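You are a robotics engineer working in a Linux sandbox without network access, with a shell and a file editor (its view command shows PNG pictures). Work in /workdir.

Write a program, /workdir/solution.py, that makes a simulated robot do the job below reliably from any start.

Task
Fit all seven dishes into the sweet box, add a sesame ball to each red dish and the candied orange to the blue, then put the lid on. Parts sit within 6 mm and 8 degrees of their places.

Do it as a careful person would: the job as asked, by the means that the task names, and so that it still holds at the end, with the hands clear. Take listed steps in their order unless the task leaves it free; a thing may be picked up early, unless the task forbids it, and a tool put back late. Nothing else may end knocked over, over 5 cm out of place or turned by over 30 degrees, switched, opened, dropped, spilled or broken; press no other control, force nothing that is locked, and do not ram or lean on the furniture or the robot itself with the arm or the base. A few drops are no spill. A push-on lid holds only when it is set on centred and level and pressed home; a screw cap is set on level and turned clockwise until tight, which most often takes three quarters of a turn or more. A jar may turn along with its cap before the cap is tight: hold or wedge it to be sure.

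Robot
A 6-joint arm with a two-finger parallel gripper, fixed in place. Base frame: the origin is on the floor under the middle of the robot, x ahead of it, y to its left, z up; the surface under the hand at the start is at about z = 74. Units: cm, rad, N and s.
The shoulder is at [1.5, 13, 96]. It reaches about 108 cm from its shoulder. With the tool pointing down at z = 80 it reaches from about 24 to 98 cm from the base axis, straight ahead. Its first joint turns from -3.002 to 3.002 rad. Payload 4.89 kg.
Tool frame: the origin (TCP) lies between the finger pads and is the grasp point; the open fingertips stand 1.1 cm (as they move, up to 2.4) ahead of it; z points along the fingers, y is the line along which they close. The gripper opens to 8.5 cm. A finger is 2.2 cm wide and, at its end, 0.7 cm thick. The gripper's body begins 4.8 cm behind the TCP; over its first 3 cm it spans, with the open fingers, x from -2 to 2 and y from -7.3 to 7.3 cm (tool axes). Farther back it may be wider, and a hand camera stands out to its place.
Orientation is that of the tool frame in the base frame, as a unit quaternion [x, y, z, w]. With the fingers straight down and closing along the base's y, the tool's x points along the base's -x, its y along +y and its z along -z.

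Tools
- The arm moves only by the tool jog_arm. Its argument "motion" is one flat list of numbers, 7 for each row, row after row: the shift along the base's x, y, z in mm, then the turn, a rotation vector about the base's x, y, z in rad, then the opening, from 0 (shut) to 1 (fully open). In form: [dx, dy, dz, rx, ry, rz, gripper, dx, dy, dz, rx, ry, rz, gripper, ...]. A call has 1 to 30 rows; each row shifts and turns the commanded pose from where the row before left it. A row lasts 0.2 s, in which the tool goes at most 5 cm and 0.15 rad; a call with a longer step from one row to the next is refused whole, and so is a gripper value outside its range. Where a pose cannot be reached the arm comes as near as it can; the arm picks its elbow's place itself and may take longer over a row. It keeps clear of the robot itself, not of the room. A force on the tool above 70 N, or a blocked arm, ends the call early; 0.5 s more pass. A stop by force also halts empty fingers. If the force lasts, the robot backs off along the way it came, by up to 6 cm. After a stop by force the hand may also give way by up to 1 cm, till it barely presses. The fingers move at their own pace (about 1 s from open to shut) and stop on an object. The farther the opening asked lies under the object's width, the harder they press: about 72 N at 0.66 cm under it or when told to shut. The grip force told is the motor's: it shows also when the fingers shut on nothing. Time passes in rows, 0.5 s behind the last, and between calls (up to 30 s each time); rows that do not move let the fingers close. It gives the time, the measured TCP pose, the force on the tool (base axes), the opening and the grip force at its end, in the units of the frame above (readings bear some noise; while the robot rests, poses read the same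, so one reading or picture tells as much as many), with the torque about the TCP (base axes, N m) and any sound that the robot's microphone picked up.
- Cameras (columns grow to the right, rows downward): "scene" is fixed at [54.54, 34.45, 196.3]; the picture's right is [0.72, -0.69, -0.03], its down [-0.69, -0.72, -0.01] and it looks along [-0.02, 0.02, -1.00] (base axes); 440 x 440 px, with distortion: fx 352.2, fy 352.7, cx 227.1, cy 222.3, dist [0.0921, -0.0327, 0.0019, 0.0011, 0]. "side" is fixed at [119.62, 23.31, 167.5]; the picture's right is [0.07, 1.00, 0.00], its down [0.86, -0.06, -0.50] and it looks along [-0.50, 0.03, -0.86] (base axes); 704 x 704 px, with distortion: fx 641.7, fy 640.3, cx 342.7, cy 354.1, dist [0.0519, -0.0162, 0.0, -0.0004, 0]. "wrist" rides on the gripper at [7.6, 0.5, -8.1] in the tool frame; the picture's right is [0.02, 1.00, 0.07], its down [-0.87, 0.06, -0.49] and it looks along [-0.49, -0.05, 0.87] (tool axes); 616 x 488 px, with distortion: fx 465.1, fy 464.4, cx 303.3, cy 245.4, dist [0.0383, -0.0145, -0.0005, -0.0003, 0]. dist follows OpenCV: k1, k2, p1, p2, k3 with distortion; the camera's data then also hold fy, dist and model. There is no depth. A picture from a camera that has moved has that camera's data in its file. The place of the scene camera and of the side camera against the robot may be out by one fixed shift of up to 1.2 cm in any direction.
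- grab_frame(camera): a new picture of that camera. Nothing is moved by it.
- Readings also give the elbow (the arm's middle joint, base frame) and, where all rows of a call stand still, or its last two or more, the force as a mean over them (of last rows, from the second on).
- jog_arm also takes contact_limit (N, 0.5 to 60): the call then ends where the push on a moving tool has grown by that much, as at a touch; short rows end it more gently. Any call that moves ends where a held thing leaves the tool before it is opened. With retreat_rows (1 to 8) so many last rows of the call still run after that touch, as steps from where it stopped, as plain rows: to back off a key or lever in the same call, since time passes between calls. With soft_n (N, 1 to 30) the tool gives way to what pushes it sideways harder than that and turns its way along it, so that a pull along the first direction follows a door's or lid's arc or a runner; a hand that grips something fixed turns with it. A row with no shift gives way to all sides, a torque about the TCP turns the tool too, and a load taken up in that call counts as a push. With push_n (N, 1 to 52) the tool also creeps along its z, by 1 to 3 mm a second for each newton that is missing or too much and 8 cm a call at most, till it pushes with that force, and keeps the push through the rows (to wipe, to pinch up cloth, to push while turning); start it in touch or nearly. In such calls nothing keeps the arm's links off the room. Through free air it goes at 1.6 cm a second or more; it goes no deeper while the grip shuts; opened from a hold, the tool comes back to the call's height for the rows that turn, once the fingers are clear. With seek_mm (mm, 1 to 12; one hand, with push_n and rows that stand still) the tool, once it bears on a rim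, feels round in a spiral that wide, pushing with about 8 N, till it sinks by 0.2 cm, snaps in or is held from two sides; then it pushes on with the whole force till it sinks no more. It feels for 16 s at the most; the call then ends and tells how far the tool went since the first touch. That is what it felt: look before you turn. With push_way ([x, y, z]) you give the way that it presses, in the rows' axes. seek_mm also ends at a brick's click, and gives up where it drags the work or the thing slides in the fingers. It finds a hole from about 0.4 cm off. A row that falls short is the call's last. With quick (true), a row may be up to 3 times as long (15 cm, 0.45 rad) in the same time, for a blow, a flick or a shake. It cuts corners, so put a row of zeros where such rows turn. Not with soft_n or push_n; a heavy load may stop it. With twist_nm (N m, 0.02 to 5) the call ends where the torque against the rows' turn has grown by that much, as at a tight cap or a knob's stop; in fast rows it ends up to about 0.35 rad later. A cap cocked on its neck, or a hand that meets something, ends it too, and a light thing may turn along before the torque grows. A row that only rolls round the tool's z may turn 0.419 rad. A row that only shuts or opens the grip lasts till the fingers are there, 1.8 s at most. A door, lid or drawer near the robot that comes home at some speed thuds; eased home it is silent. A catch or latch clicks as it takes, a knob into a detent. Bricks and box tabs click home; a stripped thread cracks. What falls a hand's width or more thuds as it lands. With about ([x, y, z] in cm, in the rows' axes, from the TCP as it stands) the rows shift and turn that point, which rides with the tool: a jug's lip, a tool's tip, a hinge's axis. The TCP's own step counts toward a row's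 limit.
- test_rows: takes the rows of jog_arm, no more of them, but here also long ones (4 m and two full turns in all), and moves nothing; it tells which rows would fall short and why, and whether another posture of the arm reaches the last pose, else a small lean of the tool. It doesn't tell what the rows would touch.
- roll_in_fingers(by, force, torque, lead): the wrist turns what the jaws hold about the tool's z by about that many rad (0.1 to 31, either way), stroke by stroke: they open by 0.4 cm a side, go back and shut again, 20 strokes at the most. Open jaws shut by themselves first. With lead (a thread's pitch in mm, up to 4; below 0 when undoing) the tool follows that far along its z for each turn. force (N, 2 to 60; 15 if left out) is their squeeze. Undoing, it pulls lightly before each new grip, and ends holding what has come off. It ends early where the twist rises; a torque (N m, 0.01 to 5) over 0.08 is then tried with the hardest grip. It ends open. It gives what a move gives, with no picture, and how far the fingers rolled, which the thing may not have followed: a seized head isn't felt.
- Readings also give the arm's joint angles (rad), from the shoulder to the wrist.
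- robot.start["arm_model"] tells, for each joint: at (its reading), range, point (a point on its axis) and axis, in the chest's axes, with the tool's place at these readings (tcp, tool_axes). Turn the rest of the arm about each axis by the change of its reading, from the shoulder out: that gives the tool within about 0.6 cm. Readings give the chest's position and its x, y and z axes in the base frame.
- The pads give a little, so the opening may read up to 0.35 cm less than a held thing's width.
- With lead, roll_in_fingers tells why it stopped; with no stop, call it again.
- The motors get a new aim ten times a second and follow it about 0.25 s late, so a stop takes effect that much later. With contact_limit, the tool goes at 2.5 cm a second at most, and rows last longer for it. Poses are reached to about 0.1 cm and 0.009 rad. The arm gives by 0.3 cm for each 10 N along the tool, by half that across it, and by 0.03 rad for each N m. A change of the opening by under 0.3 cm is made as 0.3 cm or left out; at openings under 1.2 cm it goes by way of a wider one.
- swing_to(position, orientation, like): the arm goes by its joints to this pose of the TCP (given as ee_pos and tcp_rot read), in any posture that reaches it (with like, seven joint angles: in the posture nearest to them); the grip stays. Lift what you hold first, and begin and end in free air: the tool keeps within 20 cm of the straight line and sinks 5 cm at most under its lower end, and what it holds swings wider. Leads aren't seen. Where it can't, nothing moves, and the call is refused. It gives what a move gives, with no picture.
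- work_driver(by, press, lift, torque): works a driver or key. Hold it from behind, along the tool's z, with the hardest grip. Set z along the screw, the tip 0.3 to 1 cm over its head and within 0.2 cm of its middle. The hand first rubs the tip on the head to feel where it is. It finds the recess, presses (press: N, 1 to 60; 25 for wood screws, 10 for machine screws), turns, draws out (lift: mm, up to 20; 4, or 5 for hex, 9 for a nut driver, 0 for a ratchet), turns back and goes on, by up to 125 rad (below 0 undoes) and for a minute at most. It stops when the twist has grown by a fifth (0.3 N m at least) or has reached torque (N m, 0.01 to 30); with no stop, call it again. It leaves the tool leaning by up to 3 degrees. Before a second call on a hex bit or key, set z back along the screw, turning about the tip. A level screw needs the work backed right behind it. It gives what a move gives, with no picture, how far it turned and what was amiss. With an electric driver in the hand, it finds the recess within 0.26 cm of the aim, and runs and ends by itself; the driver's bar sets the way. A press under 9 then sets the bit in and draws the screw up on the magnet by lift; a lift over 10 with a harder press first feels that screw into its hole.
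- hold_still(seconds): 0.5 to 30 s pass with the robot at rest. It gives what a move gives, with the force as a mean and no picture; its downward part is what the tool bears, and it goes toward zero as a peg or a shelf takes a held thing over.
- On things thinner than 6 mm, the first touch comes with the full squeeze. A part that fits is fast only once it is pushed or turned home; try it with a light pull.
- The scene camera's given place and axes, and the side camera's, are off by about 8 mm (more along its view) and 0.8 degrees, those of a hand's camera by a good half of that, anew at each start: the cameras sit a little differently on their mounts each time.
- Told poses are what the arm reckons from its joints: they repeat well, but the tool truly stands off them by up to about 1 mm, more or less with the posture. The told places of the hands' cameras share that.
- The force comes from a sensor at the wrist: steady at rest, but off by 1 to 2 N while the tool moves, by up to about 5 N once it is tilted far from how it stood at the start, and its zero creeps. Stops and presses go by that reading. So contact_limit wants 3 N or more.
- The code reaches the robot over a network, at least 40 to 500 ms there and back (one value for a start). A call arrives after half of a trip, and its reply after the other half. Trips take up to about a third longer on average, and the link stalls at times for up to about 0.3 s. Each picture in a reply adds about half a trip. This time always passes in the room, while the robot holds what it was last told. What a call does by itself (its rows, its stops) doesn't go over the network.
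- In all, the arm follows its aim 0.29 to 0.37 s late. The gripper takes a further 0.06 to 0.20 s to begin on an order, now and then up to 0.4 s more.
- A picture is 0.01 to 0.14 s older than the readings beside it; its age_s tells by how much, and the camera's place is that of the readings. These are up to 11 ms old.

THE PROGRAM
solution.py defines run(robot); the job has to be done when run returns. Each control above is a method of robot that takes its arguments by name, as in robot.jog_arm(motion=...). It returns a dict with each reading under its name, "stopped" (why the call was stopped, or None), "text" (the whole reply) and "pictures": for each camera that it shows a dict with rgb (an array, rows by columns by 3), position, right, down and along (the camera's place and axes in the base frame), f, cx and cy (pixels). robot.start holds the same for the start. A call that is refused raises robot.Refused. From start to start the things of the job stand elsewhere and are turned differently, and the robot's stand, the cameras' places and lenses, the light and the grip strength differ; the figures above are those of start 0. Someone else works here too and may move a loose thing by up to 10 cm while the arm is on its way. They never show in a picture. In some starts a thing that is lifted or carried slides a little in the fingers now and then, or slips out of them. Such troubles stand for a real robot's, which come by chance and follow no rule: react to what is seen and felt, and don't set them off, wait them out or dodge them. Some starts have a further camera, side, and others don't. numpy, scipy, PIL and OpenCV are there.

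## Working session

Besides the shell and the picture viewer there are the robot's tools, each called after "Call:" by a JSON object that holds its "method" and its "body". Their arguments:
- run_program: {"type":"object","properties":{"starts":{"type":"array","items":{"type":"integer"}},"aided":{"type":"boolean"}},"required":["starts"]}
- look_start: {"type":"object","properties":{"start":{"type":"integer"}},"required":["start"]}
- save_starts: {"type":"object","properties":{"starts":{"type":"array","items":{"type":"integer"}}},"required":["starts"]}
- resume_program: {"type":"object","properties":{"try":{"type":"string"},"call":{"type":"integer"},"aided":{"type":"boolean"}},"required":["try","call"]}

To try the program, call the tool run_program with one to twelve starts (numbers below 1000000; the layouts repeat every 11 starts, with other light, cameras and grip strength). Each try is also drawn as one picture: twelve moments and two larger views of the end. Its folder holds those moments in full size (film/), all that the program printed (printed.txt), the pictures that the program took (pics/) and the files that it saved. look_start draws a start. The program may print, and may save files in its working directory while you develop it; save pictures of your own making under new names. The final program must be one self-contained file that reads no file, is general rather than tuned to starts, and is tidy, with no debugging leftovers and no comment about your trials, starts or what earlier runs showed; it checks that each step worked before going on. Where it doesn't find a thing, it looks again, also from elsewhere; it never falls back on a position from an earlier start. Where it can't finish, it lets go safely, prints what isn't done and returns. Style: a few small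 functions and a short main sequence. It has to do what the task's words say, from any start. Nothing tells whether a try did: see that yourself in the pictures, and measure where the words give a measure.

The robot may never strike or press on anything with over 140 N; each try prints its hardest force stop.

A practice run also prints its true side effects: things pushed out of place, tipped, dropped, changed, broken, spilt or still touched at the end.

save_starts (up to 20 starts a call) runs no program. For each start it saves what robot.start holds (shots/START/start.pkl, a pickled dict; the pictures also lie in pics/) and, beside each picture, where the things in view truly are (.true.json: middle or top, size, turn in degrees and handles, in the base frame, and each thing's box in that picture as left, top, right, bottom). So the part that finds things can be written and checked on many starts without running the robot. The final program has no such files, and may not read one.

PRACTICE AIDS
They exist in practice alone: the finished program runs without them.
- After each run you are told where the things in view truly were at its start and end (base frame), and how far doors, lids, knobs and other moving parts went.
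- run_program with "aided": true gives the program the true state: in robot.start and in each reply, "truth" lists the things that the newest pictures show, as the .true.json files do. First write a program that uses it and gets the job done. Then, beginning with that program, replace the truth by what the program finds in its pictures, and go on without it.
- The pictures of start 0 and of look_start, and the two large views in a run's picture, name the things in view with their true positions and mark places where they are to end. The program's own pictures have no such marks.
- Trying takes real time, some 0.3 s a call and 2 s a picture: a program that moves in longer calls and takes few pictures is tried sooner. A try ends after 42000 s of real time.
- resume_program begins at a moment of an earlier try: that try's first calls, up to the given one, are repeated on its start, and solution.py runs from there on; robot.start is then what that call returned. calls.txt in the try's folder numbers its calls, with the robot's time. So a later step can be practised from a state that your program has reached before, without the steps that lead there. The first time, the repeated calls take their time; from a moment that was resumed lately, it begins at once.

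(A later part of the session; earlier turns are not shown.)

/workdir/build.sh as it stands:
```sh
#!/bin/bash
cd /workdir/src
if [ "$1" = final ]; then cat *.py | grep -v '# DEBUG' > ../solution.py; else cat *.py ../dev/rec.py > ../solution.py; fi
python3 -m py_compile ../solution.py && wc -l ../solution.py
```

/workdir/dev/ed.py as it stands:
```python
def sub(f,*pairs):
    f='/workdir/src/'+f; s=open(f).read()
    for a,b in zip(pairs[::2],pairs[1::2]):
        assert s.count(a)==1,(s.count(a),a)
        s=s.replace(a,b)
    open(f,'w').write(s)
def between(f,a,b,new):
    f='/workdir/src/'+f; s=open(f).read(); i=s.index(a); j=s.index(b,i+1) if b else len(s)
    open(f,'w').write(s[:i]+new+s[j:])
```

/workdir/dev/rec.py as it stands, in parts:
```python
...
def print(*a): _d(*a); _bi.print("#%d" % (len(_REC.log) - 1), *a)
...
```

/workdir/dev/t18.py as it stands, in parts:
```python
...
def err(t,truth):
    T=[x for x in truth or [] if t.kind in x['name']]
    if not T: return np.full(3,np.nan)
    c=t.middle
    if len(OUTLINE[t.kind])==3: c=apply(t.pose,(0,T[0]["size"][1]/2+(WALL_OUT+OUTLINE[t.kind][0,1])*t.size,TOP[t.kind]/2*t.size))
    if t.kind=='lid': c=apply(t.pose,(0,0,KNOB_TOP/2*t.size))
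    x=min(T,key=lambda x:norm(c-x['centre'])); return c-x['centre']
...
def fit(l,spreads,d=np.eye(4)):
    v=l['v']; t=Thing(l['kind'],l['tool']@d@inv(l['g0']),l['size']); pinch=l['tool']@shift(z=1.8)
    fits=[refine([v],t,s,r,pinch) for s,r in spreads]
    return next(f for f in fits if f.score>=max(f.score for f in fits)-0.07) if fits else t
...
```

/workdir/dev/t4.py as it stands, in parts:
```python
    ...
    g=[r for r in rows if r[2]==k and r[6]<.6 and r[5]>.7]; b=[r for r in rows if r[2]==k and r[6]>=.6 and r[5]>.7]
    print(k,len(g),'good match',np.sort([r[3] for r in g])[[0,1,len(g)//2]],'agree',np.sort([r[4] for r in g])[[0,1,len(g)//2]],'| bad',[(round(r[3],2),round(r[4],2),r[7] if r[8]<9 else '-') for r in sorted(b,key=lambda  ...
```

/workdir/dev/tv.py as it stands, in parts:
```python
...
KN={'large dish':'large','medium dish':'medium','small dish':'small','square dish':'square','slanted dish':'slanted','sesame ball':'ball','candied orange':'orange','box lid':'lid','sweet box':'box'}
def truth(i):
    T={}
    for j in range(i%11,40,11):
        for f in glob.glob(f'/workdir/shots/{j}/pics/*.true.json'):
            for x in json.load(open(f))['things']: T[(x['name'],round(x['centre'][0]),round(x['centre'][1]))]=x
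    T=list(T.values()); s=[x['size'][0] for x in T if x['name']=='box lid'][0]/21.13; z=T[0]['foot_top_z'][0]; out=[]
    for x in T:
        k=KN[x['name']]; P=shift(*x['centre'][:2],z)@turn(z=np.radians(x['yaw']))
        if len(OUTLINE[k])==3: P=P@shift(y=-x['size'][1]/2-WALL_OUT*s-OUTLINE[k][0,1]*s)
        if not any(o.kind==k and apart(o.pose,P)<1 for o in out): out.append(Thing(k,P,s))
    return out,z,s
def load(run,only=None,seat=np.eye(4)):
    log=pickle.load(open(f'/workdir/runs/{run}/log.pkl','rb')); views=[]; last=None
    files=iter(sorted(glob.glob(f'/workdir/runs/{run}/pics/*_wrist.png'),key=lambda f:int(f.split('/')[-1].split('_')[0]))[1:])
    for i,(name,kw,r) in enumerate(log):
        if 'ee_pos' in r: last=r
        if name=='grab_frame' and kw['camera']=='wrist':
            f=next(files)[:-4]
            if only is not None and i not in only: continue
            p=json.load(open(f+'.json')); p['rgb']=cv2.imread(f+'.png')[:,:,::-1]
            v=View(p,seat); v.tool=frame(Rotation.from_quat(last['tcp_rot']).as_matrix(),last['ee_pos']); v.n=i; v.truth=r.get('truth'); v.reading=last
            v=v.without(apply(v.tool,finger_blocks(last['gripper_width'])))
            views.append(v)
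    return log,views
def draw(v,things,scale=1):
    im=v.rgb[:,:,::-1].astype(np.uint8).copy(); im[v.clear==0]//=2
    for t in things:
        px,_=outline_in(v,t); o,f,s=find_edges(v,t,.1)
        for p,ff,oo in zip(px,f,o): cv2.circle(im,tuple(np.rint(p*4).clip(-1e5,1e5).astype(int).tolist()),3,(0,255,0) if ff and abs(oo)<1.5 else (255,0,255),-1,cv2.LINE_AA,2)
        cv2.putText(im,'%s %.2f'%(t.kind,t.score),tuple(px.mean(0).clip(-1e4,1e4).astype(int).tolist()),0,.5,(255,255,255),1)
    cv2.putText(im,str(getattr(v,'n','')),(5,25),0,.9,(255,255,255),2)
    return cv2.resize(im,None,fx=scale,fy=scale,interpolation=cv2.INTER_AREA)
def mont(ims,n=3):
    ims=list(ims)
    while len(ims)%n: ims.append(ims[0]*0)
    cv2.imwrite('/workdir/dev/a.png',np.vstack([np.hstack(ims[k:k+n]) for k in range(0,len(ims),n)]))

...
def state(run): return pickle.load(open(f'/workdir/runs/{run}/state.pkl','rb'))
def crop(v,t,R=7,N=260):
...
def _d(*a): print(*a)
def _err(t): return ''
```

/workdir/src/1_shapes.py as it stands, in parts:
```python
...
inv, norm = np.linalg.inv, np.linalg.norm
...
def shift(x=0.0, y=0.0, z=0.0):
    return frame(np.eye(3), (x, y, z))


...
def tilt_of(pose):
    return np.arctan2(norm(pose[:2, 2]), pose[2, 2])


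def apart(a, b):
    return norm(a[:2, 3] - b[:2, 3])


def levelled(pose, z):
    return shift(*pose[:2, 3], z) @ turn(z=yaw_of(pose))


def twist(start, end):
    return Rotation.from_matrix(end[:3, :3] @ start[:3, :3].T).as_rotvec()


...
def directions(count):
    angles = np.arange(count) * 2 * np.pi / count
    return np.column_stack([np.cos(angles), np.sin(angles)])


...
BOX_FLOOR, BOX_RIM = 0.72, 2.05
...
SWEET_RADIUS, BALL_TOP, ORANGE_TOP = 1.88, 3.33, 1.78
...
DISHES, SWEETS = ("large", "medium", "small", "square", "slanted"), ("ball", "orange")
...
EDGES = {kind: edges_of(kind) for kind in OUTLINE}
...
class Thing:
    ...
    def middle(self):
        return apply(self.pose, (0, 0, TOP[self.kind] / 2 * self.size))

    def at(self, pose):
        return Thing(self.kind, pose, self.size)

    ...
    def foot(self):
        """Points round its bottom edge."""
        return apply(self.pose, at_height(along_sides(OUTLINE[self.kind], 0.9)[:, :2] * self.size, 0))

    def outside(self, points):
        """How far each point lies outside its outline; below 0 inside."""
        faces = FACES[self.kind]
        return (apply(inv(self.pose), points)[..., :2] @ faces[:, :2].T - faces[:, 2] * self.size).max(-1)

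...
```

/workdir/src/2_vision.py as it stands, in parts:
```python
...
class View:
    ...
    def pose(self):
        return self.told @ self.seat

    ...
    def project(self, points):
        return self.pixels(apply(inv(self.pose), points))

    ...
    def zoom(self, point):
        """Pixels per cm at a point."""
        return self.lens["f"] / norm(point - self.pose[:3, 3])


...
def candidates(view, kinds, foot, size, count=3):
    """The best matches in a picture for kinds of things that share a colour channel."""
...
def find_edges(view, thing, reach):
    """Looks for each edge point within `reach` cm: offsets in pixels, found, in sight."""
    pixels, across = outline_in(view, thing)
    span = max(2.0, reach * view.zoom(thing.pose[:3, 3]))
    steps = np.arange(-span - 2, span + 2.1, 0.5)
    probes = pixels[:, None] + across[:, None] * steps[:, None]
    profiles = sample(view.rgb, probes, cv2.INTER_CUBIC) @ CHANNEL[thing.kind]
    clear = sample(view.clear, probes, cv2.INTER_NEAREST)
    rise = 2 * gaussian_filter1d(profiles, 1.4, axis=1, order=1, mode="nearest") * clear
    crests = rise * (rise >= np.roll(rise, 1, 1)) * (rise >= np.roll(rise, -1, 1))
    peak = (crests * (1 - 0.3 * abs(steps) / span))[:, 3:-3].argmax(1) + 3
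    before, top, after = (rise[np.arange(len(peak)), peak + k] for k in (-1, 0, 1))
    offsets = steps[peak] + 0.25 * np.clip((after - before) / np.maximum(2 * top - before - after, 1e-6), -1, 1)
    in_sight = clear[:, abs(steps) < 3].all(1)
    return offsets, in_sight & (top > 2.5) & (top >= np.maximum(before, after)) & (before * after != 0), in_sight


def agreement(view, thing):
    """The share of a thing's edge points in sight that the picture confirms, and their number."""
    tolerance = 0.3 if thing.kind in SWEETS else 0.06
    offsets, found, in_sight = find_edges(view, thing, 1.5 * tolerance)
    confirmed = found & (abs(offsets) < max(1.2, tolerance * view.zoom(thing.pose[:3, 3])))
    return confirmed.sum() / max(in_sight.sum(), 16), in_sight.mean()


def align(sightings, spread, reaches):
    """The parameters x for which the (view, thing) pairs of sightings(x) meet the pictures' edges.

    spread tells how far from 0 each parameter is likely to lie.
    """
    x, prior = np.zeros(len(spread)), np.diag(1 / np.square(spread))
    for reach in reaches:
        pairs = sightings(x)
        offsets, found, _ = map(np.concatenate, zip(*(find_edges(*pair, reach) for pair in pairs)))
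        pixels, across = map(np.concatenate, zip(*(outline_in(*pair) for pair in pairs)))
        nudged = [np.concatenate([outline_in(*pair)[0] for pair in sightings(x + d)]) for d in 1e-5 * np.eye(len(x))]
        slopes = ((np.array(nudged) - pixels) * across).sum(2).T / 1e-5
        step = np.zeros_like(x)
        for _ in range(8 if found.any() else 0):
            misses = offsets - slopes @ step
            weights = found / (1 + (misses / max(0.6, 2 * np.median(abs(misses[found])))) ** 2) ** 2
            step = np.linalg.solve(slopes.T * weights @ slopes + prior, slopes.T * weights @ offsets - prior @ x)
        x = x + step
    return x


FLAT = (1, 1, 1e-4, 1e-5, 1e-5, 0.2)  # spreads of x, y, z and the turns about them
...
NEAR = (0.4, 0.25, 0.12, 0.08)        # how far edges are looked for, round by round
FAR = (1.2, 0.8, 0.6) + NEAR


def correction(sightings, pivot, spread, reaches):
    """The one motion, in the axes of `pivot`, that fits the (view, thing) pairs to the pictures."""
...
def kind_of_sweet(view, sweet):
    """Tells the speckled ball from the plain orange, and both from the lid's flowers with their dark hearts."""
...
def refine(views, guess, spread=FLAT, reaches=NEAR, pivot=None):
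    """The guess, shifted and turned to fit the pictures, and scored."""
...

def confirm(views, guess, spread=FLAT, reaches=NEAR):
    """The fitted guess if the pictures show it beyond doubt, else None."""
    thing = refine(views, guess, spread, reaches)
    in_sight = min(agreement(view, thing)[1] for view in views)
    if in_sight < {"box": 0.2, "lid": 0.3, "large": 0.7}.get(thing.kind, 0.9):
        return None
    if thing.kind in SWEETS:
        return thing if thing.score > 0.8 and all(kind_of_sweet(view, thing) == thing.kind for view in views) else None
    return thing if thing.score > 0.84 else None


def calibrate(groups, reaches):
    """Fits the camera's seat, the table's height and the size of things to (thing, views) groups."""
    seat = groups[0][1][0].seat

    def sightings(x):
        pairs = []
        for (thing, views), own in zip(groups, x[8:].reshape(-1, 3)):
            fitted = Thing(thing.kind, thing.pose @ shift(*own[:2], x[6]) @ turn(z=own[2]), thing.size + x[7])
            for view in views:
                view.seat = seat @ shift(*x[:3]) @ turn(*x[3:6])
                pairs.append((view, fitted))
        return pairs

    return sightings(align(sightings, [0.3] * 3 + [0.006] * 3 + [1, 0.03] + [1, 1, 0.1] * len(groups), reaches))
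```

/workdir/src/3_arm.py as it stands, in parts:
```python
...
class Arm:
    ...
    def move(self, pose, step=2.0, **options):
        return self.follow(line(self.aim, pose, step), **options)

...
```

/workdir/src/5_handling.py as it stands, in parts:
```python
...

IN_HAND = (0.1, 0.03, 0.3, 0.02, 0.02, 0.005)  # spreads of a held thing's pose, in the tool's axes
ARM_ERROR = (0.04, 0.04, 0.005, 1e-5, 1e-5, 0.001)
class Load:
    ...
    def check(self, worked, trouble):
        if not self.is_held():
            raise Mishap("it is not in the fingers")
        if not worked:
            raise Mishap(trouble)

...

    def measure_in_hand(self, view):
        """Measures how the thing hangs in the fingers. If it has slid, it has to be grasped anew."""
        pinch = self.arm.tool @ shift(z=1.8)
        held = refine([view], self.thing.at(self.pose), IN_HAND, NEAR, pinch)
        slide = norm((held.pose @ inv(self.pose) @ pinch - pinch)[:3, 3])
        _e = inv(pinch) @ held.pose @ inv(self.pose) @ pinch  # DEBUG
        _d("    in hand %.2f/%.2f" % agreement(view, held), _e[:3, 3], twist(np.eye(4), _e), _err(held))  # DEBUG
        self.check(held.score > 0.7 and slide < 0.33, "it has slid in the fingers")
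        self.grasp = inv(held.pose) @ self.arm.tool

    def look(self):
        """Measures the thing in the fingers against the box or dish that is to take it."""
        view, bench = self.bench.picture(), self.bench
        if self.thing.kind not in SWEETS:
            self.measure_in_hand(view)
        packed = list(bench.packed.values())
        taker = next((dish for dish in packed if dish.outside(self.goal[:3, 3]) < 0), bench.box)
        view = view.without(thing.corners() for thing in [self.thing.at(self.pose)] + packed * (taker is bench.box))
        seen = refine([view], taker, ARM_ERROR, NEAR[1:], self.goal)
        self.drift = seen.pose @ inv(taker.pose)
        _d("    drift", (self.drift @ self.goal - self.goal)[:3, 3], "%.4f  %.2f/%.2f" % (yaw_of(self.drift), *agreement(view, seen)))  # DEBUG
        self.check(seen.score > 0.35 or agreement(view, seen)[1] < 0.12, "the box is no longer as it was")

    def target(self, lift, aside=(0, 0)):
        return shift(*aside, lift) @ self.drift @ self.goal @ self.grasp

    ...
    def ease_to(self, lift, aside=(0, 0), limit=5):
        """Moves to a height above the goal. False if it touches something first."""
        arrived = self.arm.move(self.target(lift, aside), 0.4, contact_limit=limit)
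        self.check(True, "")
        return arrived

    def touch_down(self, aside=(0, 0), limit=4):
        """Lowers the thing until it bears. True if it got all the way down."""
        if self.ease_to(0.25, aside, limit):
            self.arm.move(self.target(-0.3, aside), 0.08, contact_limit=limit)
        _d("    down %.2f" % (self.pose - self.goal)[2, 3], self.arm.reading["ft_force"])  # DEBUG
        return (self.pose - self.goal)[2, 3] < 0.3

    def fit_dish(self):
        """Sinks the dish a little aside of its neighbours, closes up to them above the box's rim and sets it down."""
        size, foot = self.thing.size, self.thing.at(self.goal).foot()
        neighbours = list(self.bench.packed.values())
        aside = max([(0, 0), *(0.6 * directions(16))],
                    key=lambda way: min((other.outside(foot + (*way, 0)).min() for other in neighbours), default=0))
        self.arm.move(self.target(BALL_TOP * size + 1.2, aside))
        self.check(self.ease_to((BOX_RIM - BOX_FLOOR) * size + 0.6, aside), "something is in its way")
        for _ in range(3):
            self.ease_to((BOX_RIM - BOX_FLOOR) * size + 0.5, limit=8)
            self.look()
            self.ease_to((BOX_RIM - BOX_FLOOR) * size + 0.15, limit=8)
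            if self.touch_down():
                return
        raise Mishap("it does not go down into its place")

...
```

```bash
cd /workdir/dev && cat ../runs/017_start102/debug.txt | cut -c1-150; head -5 ../runs/013_start102/debug.txt; grep -h -B3 "has slid" ../runs/017_*/debug.txt | cut -c1-170; cat > q.py <<'E'
from tv import *
r='017_start102'; st=state(r); log,V=load(r,seat=st['seat']); s=st['size']; z=st['box'][2,3]
T=[t for t in truth(102)[0] if t.kind=='large' and t.middle[0]>100][0]; T=Thing('large',levelled(T.pose,z),s); ims=[]
for v in V:
    if agreement(v,T)[1]>.4:
        f=refine([v],T); c=[ '%.2f'%g.score for g in candidates(v,DISHES,z,s,5) if g.kind=='large' and apart(g.pose,T.pose)<2]; print(v.n,np.array(agreement(v,f)),c,f.pose[:3,3]); ims.append(draw(v,[f],.6))
mont(ims[:9])
E
python3 q.py
```

```text
#71 table 73.51 size 1.022 8
#78 first red dish at [87.493 -8.157 73.512] tilt 0.00 to [66.702 45.461 74.248]
#81     hover 0.98 [0.047 0.046 0.004]
#85     grip 0.37 21.3 0.31
#89     in hand 1.00/0.30 [ 0.036  0.02  -0.162] [ 0.024 -0.003 -0.001] ERR [-0.07  0.02  0.12] tilt 1/1
#89     drift [ 0.057 -0.052  0.001] 0.0000  0.71/0.45
#94     in hand 1.00/0.30 [-0.02  -0.008  0.015] [ 0.001  0.    -0.001] ERR [-0.08  0.02  0.08] tilt 0/0
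#94     drift [ 0.116 -0.05   0.002] 0.0003  0.98/0.24
#97    touch [70.44, 44.38, 78.34] 0.37
#98     down 0.10 [-0.3, -0.1, -0.3]
#107     placed [-0.129  0.105 -0.008] -0.004
#230 Stopped, as no large part is to be seen. Not done: second red dish, inner small dish, blue dish, slanted dish, outer small dish, medium dish, fir
#71 table 73.52 size 1.021 10
#77 first red dish at [106.149   7.59   73.525] tilt 0.45 to [75.     0.    73.525]
#80     hover 0.97 [-0.067  0.003  0.003]
#84     grip 0.37 21.5 0.31
#87     in hand 0 [0.961 0.947 0.947] 0.58 [0.02  0.022 0.004] [-0.     0.     0.005] ERR [-0.14  0.04  0.11] tilt 0/1
#121     in hand 0.15/0.31 [-0.     0.011  0.073] [ 0.004 -0.001  0.001] ERR [0.03 0.11 0.66] tilt 0/2
#123    touch [69.56, 27.06, 78.3] 0.36
#124     down 0.74 [0.1, -0.6, 0.6]
#127 second red dish: it has slid in the fingers
--
#218     in hand 0.56/0.54 [ 0.086 -0.01   0.321] [ 0.016 -0.007 -0.003] ERR [-0.11 -0.03  0.22] tilt 1/2
#220    touch [52.76, 26.27, 78.89] 0.32
#221     down 1.29 [-0.1, -0.7, -0.2]
#224 blue dish: it has slid in the fingers
--
#218     in hand 0.54/0.54 [0.088 0.015 0.377] [-0.005 -0.008  0.002] ERR [-0.01 -0.06  0.31] tilt 1/2
#220    touch [74.45, 8.85, 78.31] 0.36
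#221     down 0.62 [-0.2, -0.4, -0.1]
#224 blue dish: it has slid in the fingers
--
#277     grip 0.36 52.4 0.33
#281     in hand 1.00/0.49 [-0.088 -0.013  0.447] [ 0.016 -0.013 -0.003] ERR [ 0.03  0.02 -0.02] tilt 2/2
#282    ['heard: thud', 'stopped in row 24: the held thing left the tool; the commanded pose is'] [82.59, 30.93, 86.55] 0.0
#286 slanted dish: it has slid in the fingers
44 [0.707 1.   ] ['0.73'] [106.443   7.401  73.512]
47 [0.707 1.   ] ['0.74'] [106.296   7.647  73.512]
50 [0.642 0.82 ] ['0.60'] [106.112   7.618  73.512]
65 [0.79  0.752] ['0.51'] [106.233   7.563  73.512]
78 [0.984 0.925] ['0.69'] [106.342   7.82   73.512]
111 [0.699 1.   ] ['0.69'] [106.264   7.536  73.512]
135 [0.707 1.   ] ['0.73'] [106.42    7.403  73.512]
138 [0.992 1.   ] ['0.73'] [106.151   7.759  73.512]
141 [0.642 0.82 ] ['0.59'] [106.15    7.635  73.512]
171 [0.707 1.   ] ['0.76'] [106.167   7.477  73.512]
174 [0.711 0.571] ['0.59'] [106.167   7.865  73.512]
177 [1.    0.511] ['0.52'] [106.499   7.643  73.512]
```

View /workdir/dev/a.png

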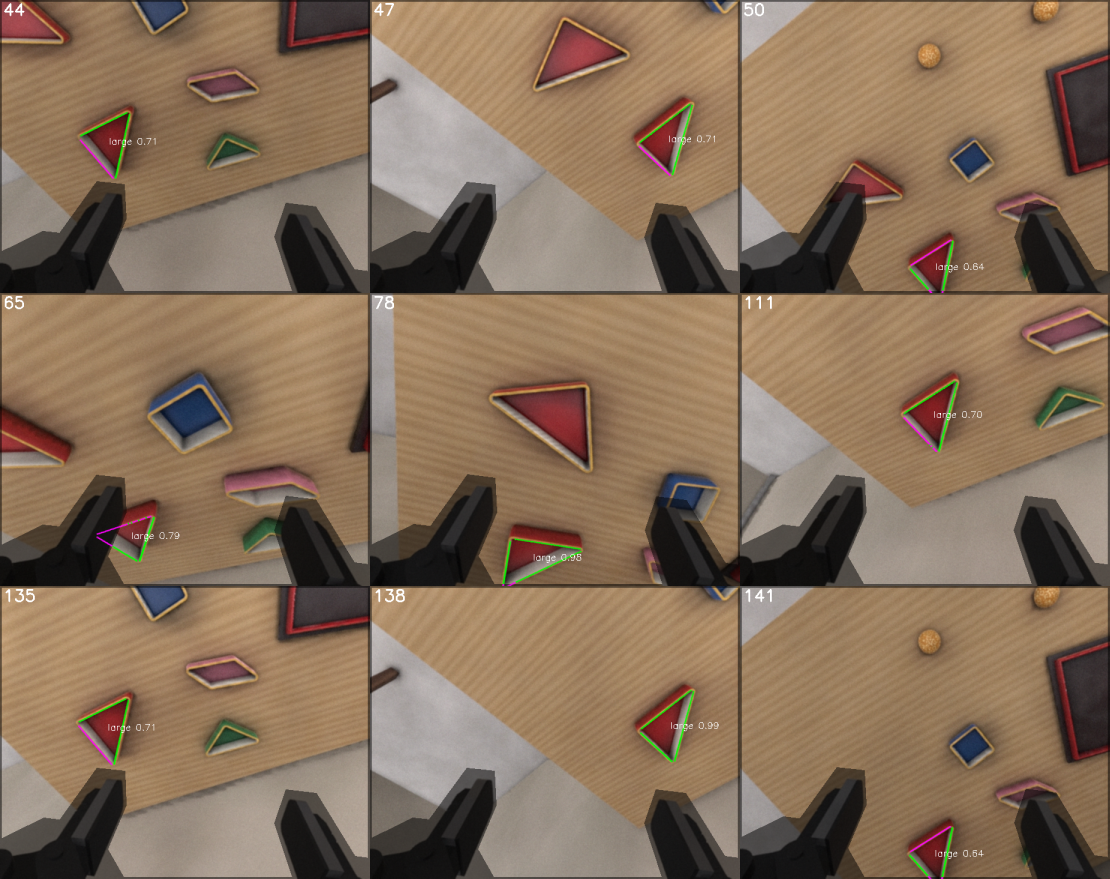

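```bash
cd /workdir/dev && cat > q.py <<'E'
from tv import *
r='017_start102'; st=state(r); log,V=load(r,only=(44,47,111,138),seat=st['seat']); s=st['size']; z=st['box'][2,3]
T=[t for t in truth(102)[0] if t.kind=='large' and t.middle[0]>100][0]; T=Thing('large',levelled(T.pose,z),s); ims=[]; print(T.pose[:3,3])
for v in V:
    for t in (T,refine([v],T)):
        o,f,si=find_edges(v,t,.5); n=EDGES['large'][1][:,0].round(2); print(v.n,'%.1f'%v.zoom(t.middle),[('%.1f'%np.median(o[n==k]),'%.1f'%f[n==k].mean()) for k in np.unique(n)]); ims.append(crop(v,t,11,400))
mont(ims[:6],3)
E
python3 q.py
```

```text
[106.156   7.536  73.512]
44 7.8 [('0.0', '1.0'), ('-1.0', '1.0'), ('-1.1', '1.0')]
44 7.8 [('-1.9', '1.0'), ('-0.0', '1.0'), ('-0.0', '1.0')]
47 7.5 [('-2.3', '1.0'), ('1.0', '1.0'), ('-1.3', '1.0')]
47 7.5 [('-2.2', '1.0'), ('-0.0', '1.0'), ('-0.0', '1.0')]
111 8.7 [('-1.3', '1.0'), ('0.1', '1.0'), ('-0.7', '1.0')]
111 8.7 [('-1.8', '1.0'), ('-0.0', '1.0'), ('0.0', '1.0')]
138 7.5 [('-2.1', '1.0'), ('1.3', '1.0'), ('-1.6', '1.0')]
138 7.5 [('-0.5', '1.0'), ('-0.5', '1.0'), ('-0.6', '1.0')]
```

```bash
cd /workdir/dev && cat t16.py; cat > t23.py <<'E'
# scores of true things (start from the best candidate) under variants of the fit
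from tv import *
import tv
from multiprocessing import Pool
src=open('../src/2_vision.py').read()
VAR={'old':src,'a':src.replace('max(2.0, reach','max(3.0, reach').replace('max(0.6, 2 *','max(1.2, 2 *'),'b':src.replace('max(2.0, reach','max(3.0, reach').replace('max(0.6, 2 *','max(2.0, 2 *')}
def one(r):
    R=[]; st=state(r); log,V=load(r,seat=st['seat']); s=st['size']; box=Thing('box',st['box'],s); z=box.pose[2,3]; G=[]
    for v in V:
        if v.reading['gripper_width']<8: continue
        for kinds in (DISHES,SWEETS,['lid']):
            G+=[(v,g) for g in candidates(v,kinds,z,s,5) if g.score>.45 and box.outside(g.middle)>.5]
    for name,code in VAR.items():
        exec(code,tv.__dict__)
        for v,g in G:
            f=tv.refine([v],g); sight=tv.agreement(v,f)[1]
            if sight<{"large":.7,'lid':.3}.get(f.kind,.9) or f.kind in SWEETS and kind_of_sweet(v,f)!=f.kind: continue
            near=min(v.truth,key=lambda x:norm(f.middle-x['centre']),default=None); d=norm(f.middle-near['centre']) if near else 99
            R.append((name,d<2 and KN[near['name']]==f.kind,f.kind,f.score))
    return R
R=sum(Pool(2).map(one,sys.argv[1:]),[])
for k in DISHES+SWEETS+('lid',):
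  for n in VAR:
    S=np.sort([r[3] for r in R if r[:3]==(n,1,k)]); F=np.sort([r[3] for r in R if r[:3]==(n,0,k)])
    print(k,n,len(S),'below',(S<.84).sum(),S[:6].round(2),'false',F[-4:].round(2))
E
time python3 t23.py 017_start102 013_start102 017_start105 017_start107
```

```text
from tv import *
class FR:
    def __init__(s,st): s.start=st
    def grab_frame(s,camera): return s.start
for i in [6,7,8,9,11,21]:
    log,V=load(f'010_start{i}'); T,z,s=truth(i); b=Bench(FR(log[0][2]))
    g=max((candidates(V[0],['box'],74,1.05*q,1)[0] for q in np.arange(.86,1.17,.02)),key=lambda t:t.score)
    ok=b.adopt(calibrate([(g,V[:6])],(2,)+FAR)); o='%d true %.2f %.3f box(%.2f) %.2f %.3f'%(i,z,s,g.score,b.table,b.size); bad=[]
    for v in V: v.seat=b.seat
    for v in V:
        b.notice(v); bad+=[(v.n,t.kind,round(t.score,2)) for t in b.loose if min(apart(t.pose,x.pose) for x in T if x.kind==t.kind)>.7]
    d=min([t for t in b.loose if t.kind in ("large","medium","square","slanted")],key=lambda t:norm(V[15].project(t.pose[:3,3])-(308,200)))
    b.adopt(calibrate([(b.box,V[:6]),(d,V[15:20])],NEAR)); print(o,'both %.2f %.3f'%(b.table,b.size),len(b.loose),bad)
large old 57 below 23 [0.68 0.7  0.71 0.71 0.71 0.71] false [0.68 0.71 0.72 0.72]
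large a 57 below 7 [0.71 0.71 0.73 0.77 0.78 0.78] false [0.68 0.71 0.72 0.72]
large b 57 below 0 [0.85 0.91 0.95 0.95 0.97 0.98] false [0.68 0.71 0.72 0.72]
medium old 44 below 8 [0.71 0.71 0.72 0.72 0.73 0.73] false [0.72 0.72 0.73 0.75]
medium a 44 below 0 [0.97 0.97 0.98 0.99 0.99 1.  ] false [0.72 0.73 0.73 0.74]
medium b 44 below 0 [0.99 1.   1.   1.   1.   1.  ] false [0.73 0.73 0.74 0.74]
small old 75 below 3 [0.74 0.81 0.81 0.86 0.88 0.91] false [0.74 0.74 0.74 0.76]
small a 75 below 0 [0.98 0.98 0.98 0.98 0.98 0.98] false [0.74 0.74 0.74 0.74]
small b 75 below 0 [0.98 0.98 0.98 0.98 0.98 0.98] false [0.74 0.74 0.74 0.74]
square old 45 below 1 [0.75 0.87 0.89 0.91 0.93 1.  ] false [0.33 0.62 0.76 0.76]
square a 45 below 1 [0.79 0.87 0.88 0.93 0.95 0.99] false [0.34 0.59 0.76 0.8 ]
square b 45 below 0 [0.96 0.99 0.99 1.   1.   1.  ] false [0.34 0.64 0.78 0.79]
slanted old 59 below 24 [0.69 0.78 0.79 0.79 0.79 0.79] false [0.58 0.59 0.63]
slanted a 59 below 4 [0.79 0.79 0.79 0.8  0.87 0.87] false [0.57 0.62 0.67]
slanted b 59 below 0 [0.97 0.98 0.99 0.99 0.99 0.99] false [0.6  0.63 0.64]
ball old 146 below 6 [0.48 0.5  0.56 0.6  0.6  0.62] false [0.73 0.79 0.79 0.83]
ball a 145 below 6 [0.48 0.5  0.52 0.58 0.62 0.62] false [0.75 0.79 0.79 0.83]
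ball b 145 below 6 [0.48 0.5  0.52 0.58 0.62 0.62] false [0.77 0.77 0.79 0.83]
orange old 36 below 3 [0.71 0.73 0.75 0.85 0.88 0.92] false [0.65]
orange a 36 below 4 [0.67 0.71 0.75 0.83 0.85 0.94] false [0.65]
orange b 36 below 4 [0.69 0.71 0.75 0.83 0.92 0.94] false [0.67]
lid old 50 below 8 [0.72 0.74 0.76 0.78 0.79 0.8 ] false []
lid a 50 below 9 [0.72 0.73 0.76 0.79 0.79 0.8 ] false []
lid b 50 below 6 [0.71 0.76 0.82 0.83 0.83 0.84] false []
real	2m7.370s
user	3m40.883s
sys	0m5.697s
```

```bash
cd /workdir/dev && cat > t24.py <<'E'
# calibration under variants of the fit
from tv import *
import tv
from multiprocessing import Pool
src=open('../src/2_vision.py').read()
VAR={'old':src,'b':src.replace('max(2.0, reach','max(3.0, reach').replace('max(0.6, 2 *','max(2.0, 2 *')}
def one(r):
    log,V=load(r,only=range(72)); TT=[x for v in V for x in v.truth]; z=np.mean([x['foot_top_z'][0] for x in TT]); s=[x['size'][0] for x in TT if x['name']=='box lid'][0]/21.13; o='%s true %.2f %.3f'%(r,z,s)
    g=max((candidates(V[0],['box'],74,1.05*q,1)[0] for q in np.arange(.86,1.17,.02)),key=lambda t:t.score)
    for n,code in VAR.items():
        exec(code,tv.__dict__)
        for v in V: v.seat=np.eye(4)
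        P=tv.calibrate([(g,V[:6])],(2,)+FAR); box=P[0][1]
        for v in V: v.seat=P[0][0].seat
        D=[d for d in (tv.confirm([V[-2]],c) for c in candidates(V[-2],DISHES,box.pose[2,3],box.size,2)) if d]; d=min(D,key=lambda t:norm(V[-2].project(t.middle)-(308,200)))
        P=tv.calibrate([(box,V[:6]),(d,V[-5:])],NEAR); b2=P[0][1]; o+='  %s: box %+.2f %+.3f both %+.2f %+.3f'%(n,box.pose[2,3]-z,box.size-s,b2.pose[2,3]-z,b2.size-s)
    return o
print('\n'.join(Pool(2).map(one,sys.argv[1:])))
E
time python3 t24.py 017_start10{2,3,4,5,7,9}
```

```text
017_start102 true 73.50 1.013  old: box +0.06 -0.001 both +0.03 -0.000  b: box +0.04 -0.000 both +0.00 +0.000
017_start103 true 73.30 1.117  old: box -0.01 -0.004 both -0.03 -0.003  b: box +0.01 -0.004 both -0.03 -0.003
017_start104 true 74.60 1.008  old: box +0.08 -0.003 both +0.02 -0.003  b: box +0.09 -0.003 both +0.01 -0.003
017_start105 true 73.40 1.065  old: box +0.11 -0.001 both +0.06 -0.000  b: box +0.10 -0.001 both +0.04 +0.001
017_start107 true 74.52 1.088  old: box +0.03 -0.004 both +0.00 -0.003  b: box +0.03 -0.004 both -0.01 -0.002
017_start109 true 74.40 1.122  old: box +0.14 +0.003 both +0.05 +0.002  b: box +0.14 +0.003 both +0.04 +0.002
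real	0m11.697s
user	0m18.160s
sys	0m1.063s
```

```bash
cd /workdir/dev && python3 - <<'E'
from ed import *
sub('2_vision.py','max(2.0, reach','max(3.0, reach','max(0.6, 2 * np.median(abs(misses[found])))','(2 * max(1.0, np.median(abs(misses[found]))))')
between('2_vision.py','def confirm','def calibrate','''def confirm(views, guess, spread=FLAT, reaches=NEAR):
    """The fitted guess if the pictures show it beyond doubt, else None."""
    thing = refine(views, guess, spread, reaches)
    score, in_sight = PROOF[thing.kind]
    if thing.score < score or any(agreement(view, thing)[1] < in_sight for view in views):
        return None
    return None if thing.kind in SWEETS and any(kind_of_sweet(view, thing) != thing.kind for view in views) else thing


''')
sub('2_vision.py','''FAR = (1.2, 0.8, 0.6) + NEAR
''','''FAR = (1.2, 0.8, 0.6) + NEAR
PROOF = dict.fromkeys(DISHES, (0.84, 0.9)) | {  # least shares of a thing's edges: confirmed, in sight
    "large": (0.84, 0.7), "ball": (0.8, 0.9), "orange": (0.75, 0.9), "box": (0.84, 0.2), "lid": (0.75, 0.3)}
''')
between('5_handling.py','    def measure_in_hand','    def look(self)','''    def measure_in_hand(self, view):
        """Measures how the thing hangs in the fingers by now; it may have slid down."""
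        pinch = self.arm.tool @ shift(z=1.8)
        fits = [refine([view], self.thing.at(shift(z=-slide) @ self.pose), IN_HAND, NEAR, pinch) for slide in (0, 0.35, 0.7, 1.05)]
        held = next(fit for fit in fits if fit.score >= max(fit.score for fit in fits) - 0.1)
        _e = inv(pinch) @ held.pose @ inv(self.pose) @ pinch  # DEBUG
        _d("    in hand", fits.index(held), np.array([f.score for f in fits]).round(2), _e[:3, 3], twist(np.eye(4), _e), _err(held))  # DEBUG
        self.check(held.score > 0.7, "it has shifted in the fingers")
        self.grasp = inv(held.pose) @ self.arm.tool

''')
sub('5_handling.py','IN_HAND = (0.1, 0.03, 0.3, 0.02, 0.02, 0.005)','IN_HAND = (0.06, 0.03, 0.15, 0.02, 0.012, 0.005)',
'self.target(-0.3, aside)','self.target(-0.5, aside)','''        return (self.pose - self.goal)[2, 3] < 0.3''','''        return (self.pose - self.goal)[2, 3] < 0.55''')
E
cat > t25.py <<'E'
exec(open('t18.py').read().split('def fit')[0])
for S in [IN_HAND,(0.04,0.03,0.08,0.02,0.008,0.005)]:
 for d in (0,.3,.6,1):
    F=[];I=[]
    for l in first:
        pinch=l['tool']@shift(z=1.8); P=shift(z=d)@l['tool']@inv(l['g0'])
        fits=[refine([l['v']],Thing(l['kind'],shift(z=-s)@P,l['size']),S,NEAR,pinch) for s in (0,.35,.7,1.05)]
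        f=next(f for f in fits if f.score>=max(f.score for f in fits)-.1); F.append(f); I.append(fits.index(f))
    E=np.array([err(f,l['truth']) for f,l in zip(F,first)]); h=norm(E[:,:2],axis=1); sc=np.array([f.score for f in F])
    print(d,np.bincount(I),'xy rms %.3f max %.2f  z mean %.2f sd %.2f min %.2f max %.2f tilt max %.3f'%(np.sqrt(np.nanmean(h**2)),np.nanmax(h),np.nanmean(E[:,2]),np.nanstd(E[:,2]),np.nanmin(E[:,2]),np.nanmax(E[:,2]),max(tilt_of(f.pose) for f in F)),np.sort(sc)[:5])
E
python3 t25.py
```

```text
0 [54] xy rms 0.092 max 0.19  z mean 0.06 sd 0.11 min -0.11 max 0.64 tilt max 0.033 [0.88  0.88  0.885 0.892 0.908]
0.3 [47  7] xy rms 0.090 max 0.19  z mean 0.13 sd 0.15 min -0.12 max 0.63 tilt max 0.046 [0.846 0.88  0.88  0.892 0.908]
0.6 [35 17  2] xy rms 0.097 max 0.18  z mean 0.21 sd 0.21 min -0.07 max 0.70 tilt max 0.047 [0.875 0.88  0.88  0.885 0.892]
1 [22 12 14  6] xy rms 0.118 max 0.21  z mean 0.33 sd 0.34 min -0.12 max 1.14 tilt max 0.047 [0.87  0.875 0.875 0.885 0.892]
0 [54] xy rms 0.088 max 0.17  z mean 0.05 sd 0.09 min -0.10 max 0.58 tilt max 0.029 [0.8   0.826 0.826 0.88  0.88 ]
0.3 [49  5] xy rms 0.088 max 0.20  z mean 0.16 sd 0.13 min -0.11 max 0.57 tilt max 0.039 [0.84  0.846 0.892 0.898 0.908]
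0.6 [34 18  2] xy rms 0.103 max 0.19  z mean 0.27 sd 0.20 min -0.04 max 0.69 tilt max 0.058 [0.833 0.833 0.875 0.875 0.892]
1 [20 12 18  4] xy rms 0.125 max 0.25  z mean 0.39 sd 0.34 min -0.11 max 1.10 tilt max 0.060 [0.875 0.892 0.908 0.909 0.909]
```

```bash
cd /workdir/dev && cat > t25.py <<'E'
exec(open('t18.py').read().split('def fit')[0])
for S,RE in [((0.06,0.03,0.6,0.02,0.012,0.005),FAR[2:]),((0.04,0.02,0.6,0.005,0.005,0.003),FAR[2:]),((0.03,0.01,0.6,0.003,0.003,0.002),FAR[2:]),((0.04,0.02,0.6,0.005,0.005,0.003),FAR)]:
 print(S,RE)
 for d in (0,.3,.6,1):
    F=[]
    for l in first:
        pinch=l['tool']@shift(z=1.8); P=shift(z=d)@l['tool']@inv(l['g0'])
        F.append(refine([l['v']],Thing(l['kind'],P,l['size']),S,RE,pinch))
    E=np.array([err(f,l['truth']) for f,l in zip(F,first)]); h=norm(E[:,:2],axis=1); sc=np.array([f.score for f in F])
    print(' ',d,'xy rms %.3f max %.2f  z mean %.2f sd %.2f min %.2f max %.2f tilt max %.3f'%(np.sqrt(np.nanmean(h**2)),np.nanmax(h),np.nanmean(E[:,2]),np.nanstd(E[:,2]),np.nanmin(E[:,2]),np.nanmax(E[:,2]),max(tilt_of(f.pose) for f in F)),np.sort(sc)[:5],[(f.kind,round(e[2],2),round(f.score,2)) for f,e in zip(F,E.tolist()) if abs(e[2])>.3])
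E
python3 t25.py | sed 's/np.float64//g'
```

```text
(0.06, 0.03, 0.6, 0.02, 0.012, 0.005) (0.6, 0.4, 0.25, 0.12, 0.08)
  0 xy rms 0.093 max 0.19  z mean 0.07 sd 0.13 min -0.20 max 0.64 tilt max 0.034 [0.88  0.88  0.885 0.892 0.908] [('small', 0.34, (0.93)), ('medium', 0.64, (0.94))]
  0.3 xy rms 0.091 max 0.19  z mean 0.10 sd 0.16 min -0.12 max 0.65 tilt max 0.039 [0.88  0.88  0.885 0.892 0.908] [('large', 0.56, (1.0)), ('small', 0.4, (1.0)), ('small', 0.37, (1.0)), ('small', 0.37, (0.93)), ('small', 0.43, (0.92)), ('medium', 0.65, (0.94)), ('large', 0.3, (0.98))]
  0.6 xy rms 0.120 max 0.37  z mean 0.20 sd 0.35 min -0.59 max 1.71 tilt max 0.041 [0.024 0.55  0.6   0.693 0.737] [('large', 0.56, (1.0)), ('small', 0.38, (1.0)), ('small', 0.4, (1.0)), ('small', 0.37, (1.0)), ('large', 0.73, (0.94)), ('large', 1.18, (0.92)), ('small', 0.39, (0.93)), ('square', 0.32, (0.55)), ('small', 0.45, (0.92)), ('medium', 1.71, (0.02)), ('large', 0.36, (0.98)), ('large', 0.38, (0.74)), ('medium', 0.34, (1.0)), ('large', -0.59, (0.69)), ('large', 1.21, (0.89)), ('square', 0.52, (0.6))]
  1 xy rms 0.128 max 0.49  z mean 0.47 sd 0.52 min -0.12 max 2.13 tilt max 0.037 [0.    0.026 0.053 0.053 0.057] [('large', 0.95, (0.06)), ('square', 0.75, (0.05)), ('small', 0.38, (1.0)), ('small', 0.4, (1.0)), ('small', 0.37, (1.0)), ('large', 1.02, (0.96)), ('large', 1.23, (0.92)), ('small', 0.31, (0.96)), ('square', 0.98, (0.03)), ('large', 0.74, (0.07)), ('large', 1.05, (0.11)), ('large', 0.89, (0.1)), ('small', 0.42, (0.93)), ('small', 0.48, (0.91)), ('medium', 2.13, (0.0)), ('large', 0.48, (0.98)), ('medium', 0.41, (1.0)), ('large', 1.07, (0.18)), ('large', 0.41, (1.0)), ('large', 1.89, (1.0)), ('large', 1.12, (0.12)), ('square', 0.53, (0.6)), ('large', 0.63, (0.22)), ('large', 0.62, (0.71)), ('large',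 1.11, (0.07)), ('square', 1.45, (0.06)), ('medium', 1.32, (0.06)), ('medium', 0.92, (0.05))]
(0.04, 0.02, 0.6, 0.005, 0.005, 0.003) (0.6, 0.4, 0.25, 0.12, 0.08)
  0 xy rms 0.094 max 0.19  z mean 0.05 sd 0.14 min -0.35 max 0.62 tilt max 0.019 [0.783 0.783 0.8   0.808 0.826] [('medium', 0.62, (0.9)), ('small', 0.35, (0.88)), ('large', -0.35, (0.89))]
  0.3 xy rms 0.095 max 0.21  z mean 0.08 sd 0.17 min -0.25 max 0.62 tilt max 0.019 [0.783 0.8   0.846 0.875 0.88 ] [('large', 0.57, (1.0)), ('small', 0.38, (1.0)), ('small', 0.35, (1.0)), ('small', 0.42, (0.92)), ('medium', 0.62, (0.9)), ('small', 0.37, (0.88))]
  0.6 xy rms 0.140 max 0.53  z mean 0.15 sd 0.38 min -0.84 max 1.69 tilt max 0.019 [0.045 0.688 0.783 0.8   0.808] [('large', 0.57, (1.0)), ('small', 0.38, (1.0)), ('small', 0.35, (1.0)), ('large', 0.71, (0.94)), ('large', 1.17, (0.92)), ('small', 0.43, (0.96)), ('medium', 1.41, (0.05)), ('large', 0.32, (0.98)), ('small', 0.4, (0.91)), ('large', -0.84, (0.69)), ('large', 1.69, (1.0))]
  1 xy rms 0.145 max 0.69  z mean 0.40 sd 0.55 min -0.16 max 2.59 tilt max 0.019 [0.023 0.029 0.053 0.053 0.057] [('square', 0.76, (0.05)), ('small', 0.38, (1.0)), ('small', 0.35, (1.0)), ('large', 1.03, (0.96)), ('large', 1.22, (0.92)), ('square', 1.01, (0.05)), ('large', 0.73, (0.07)), ('large', 1.06, (0.11)), ('large', 0.89, (0.1)), ('small', 0.45, (0.92)), ('medium', 1.66, (0.02)), ('large', 0.35, (0.98)), ('small', 0.42, (0.91)), ('medium', 0.32, (1.0)), ('large', 0.88, (0.18)), ('large', 2.59, (1.0)), ('large', 0.93, (0.12)), ('large', 0.56, (0.21)), ('large', 0.52, (0.08)), ('square', 1.42, (0.03)), ('medium', 1.3, (0.06)), ('medium', 1.38, (0.06))]
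(0.03, 0.01, 0.6, 0.003, 0.003, 0.002) (0.6, 0.4, 0.25, 0.12, 0.08)
  0 xy rms 0.095 max 0.20  z mean 0.04 sd 0.15 min -0.56 max 0.52 tilt max 0.016 [0.521 0.739 0.75  0.783 0.8  ] [('medium', 0.52, (0.52)), ('large', 0.3, (0.98)), ('small', 0.38, (0.88)), ('medium', 0.31, (1.0)), ('large', -0.56, (0.87))]
  0.3 xy rms 0.095 max 0.23  z mean 0.05 sd 0.17 min -0.51 max 0.57 tilt max 0.016 [0.521 0.75  0.783 0.8   0.826] [('large', 0.57, (1.0)), ('small', 0.4, (1.0)), ('medium', 0.52, (0.52)), ('large', 0.31, (0.98)), ('small', 0.38, (0.88)), ('medium', 0.31, (1.0)), ('large', -0.51, (0.88))]
  0.6 xy rms 0.149 max 0.59  z mean 0.13 sd 0.41 min -0.93 max 1.94 tilt max 0.016 [0.045 0.688 0.75  0.783 0.8  ] [('large', 0.57, (1.0)), ('small', 0.4, (1.0)), ('large', 0.64, (0.92)), ('large', 1.19, (0.92)), ('medium', 1.47, (0.05)), ('large', 0.31, (0.98)), ('small', 0.39, (0.88)), ('medium', 0.32, (1.0)), ('large', -0.93, (0.69)), ('large', -0.45, (0.9)), ('large', 1.94, (1.0))]
  1 xy rms 0.156 max 0.81  z mean 0.39 sd 0.60 min -0.34 max 3.00 tilt max 0.016 [0.026 0.026 0.026 0.031 0.045] [('square', 0.77, (0.03)), ('small', 0.4, (1.0)), ('large', 1.02, (0.96)), ('large', 1.23, (0.92)), ('square', 0.91, (0.03)), ('lid', 0.91, (0.1)), ('large', 0.73, (0.07)), ('large', 1.06, (0.11)), ('large', 0.89, (0.1)), ('medium', 1.47, (0.05)), ('lid', 0.94, (0.11)), ('large', 0.32, (0.98)), ('small', 0.4, (0.88)), ('medium', 0.33, (1.0)), ('large', 0.54, (0.19)), ('large', -0.34, (0.89)), ('large', 3.0, (1.0)), ('large', 0.6, (0.23)), ('large', 1.05, (0.03)), ('square', 1.21, (0.03)), ('medium', 1.23, (0.06)), ('medium', 1.58, (0.06))]
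(0.04, 0.02, 0.6, 0.005, 0.005, 0.003) (1.2, 0.8, 0.6, 0.4, 0.25, 0.12, 0.08)
  0 xy rms 0.093 max 0.19  z mean 0.03 sd 0.11 min -0.35 max 0.35 tilt max 0.019 [0.783 0.783 0.8   0.826 0.846] [('small', 0.35, (0.88)), ('large', -0.35, (0.89))]
  0.3 xy rms 0.094 max 0.21  z mean 0.07 sd 0.15 min -0.26 max 0.57 tilt max 0.019 [0.783 0.8   0.846 0.875 0.88 ] [('large', 0.57, (1.0)), ('small', 0.38, (1.0)), ('small', 0.35, (1.0)), ('small', 0.42, (0.92)), ('small', 0.39, (0.88))]
  0.6 xy rms 0.101 max 0.27  z mean 0.10 sd 0.23 min -0.16 max 1.21 tilt max 0.019 [0.783 0.8   0.846 0.88  0.889] [('large', 0.57, (1.0)), ('small', 0.38, (1.0)), ('small', 0.35, (1.0)), ('large', 1.21, (0.9)), ('small', 0.43, (0.92)), ('medium', 0.62, (0.9)), ('large', 0.32, (0.98)), ('small', 0.4, (0.91))]
  1 xy rms 0.147 max 0.69  z mean 0.14 sd 0.40 min -0.16 max 2.59 tilt max 0.019 [0.783 0.8   0.808 0.88  0.889] [('small', 0.38, (1.0)), ('small', 0.35, (1.0)), ('large', 1.22, (0.92)), ('small', 0.45, (0.92)), ('medium', 0.63, (0.9)), ('large', 0.35, (0.98)), ('small', 0.42, (0.91)), ('medium', 0.32, (1.0)), ('large', 2.59, (1.0))]
```

```bash
cd /workdir/dev && python3 - <<'E'
from ed import *
sub('5_handling.py','''        return (self.pose - self.goal)[2, 3] < 0.55''','''        return (self.pose - self.goal)[2, 3] < 0.65 * (BOX_RIM - BOX_FLOOR) * self.thing.size''',
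'''"""Lowers the thing until it bears. True if it got all the way down."""''','''"""Lowers the thing until it bears. False if it stops as high as the box's rim."""''')
between('5_handling.py','        size, foot = self.thing.size, self.thing.at(self.goal).foot()','            if self.touch_down():','''        size, foot = self.thing.size, self.thing.at(self.goal).foot()
        neighbours, rim = self.bench.packed.values(), (BOX_RIM - BOX_FLOOR) * size
        aside = max([(0, 0), *(0.6 * directions(16))],
                    key=lambda way: min((other.outside(foot + (*way, 0)).min() for other in neighbours), default=0))
        self.arm.move(self.target(BALL_TOP * size + 1.5, aside))
        self.check(self.ease_to(rim + 0.9, aside), "something is in its way")
        for _ in range(3):
            self.ease_to(rim + 0.85, limit=8)
            self.look()
            self.ease_to(rim + 0.6, limit=8)
''')
E
cd .. && ./build.sh
```

```text
1125 ../solution.py
```

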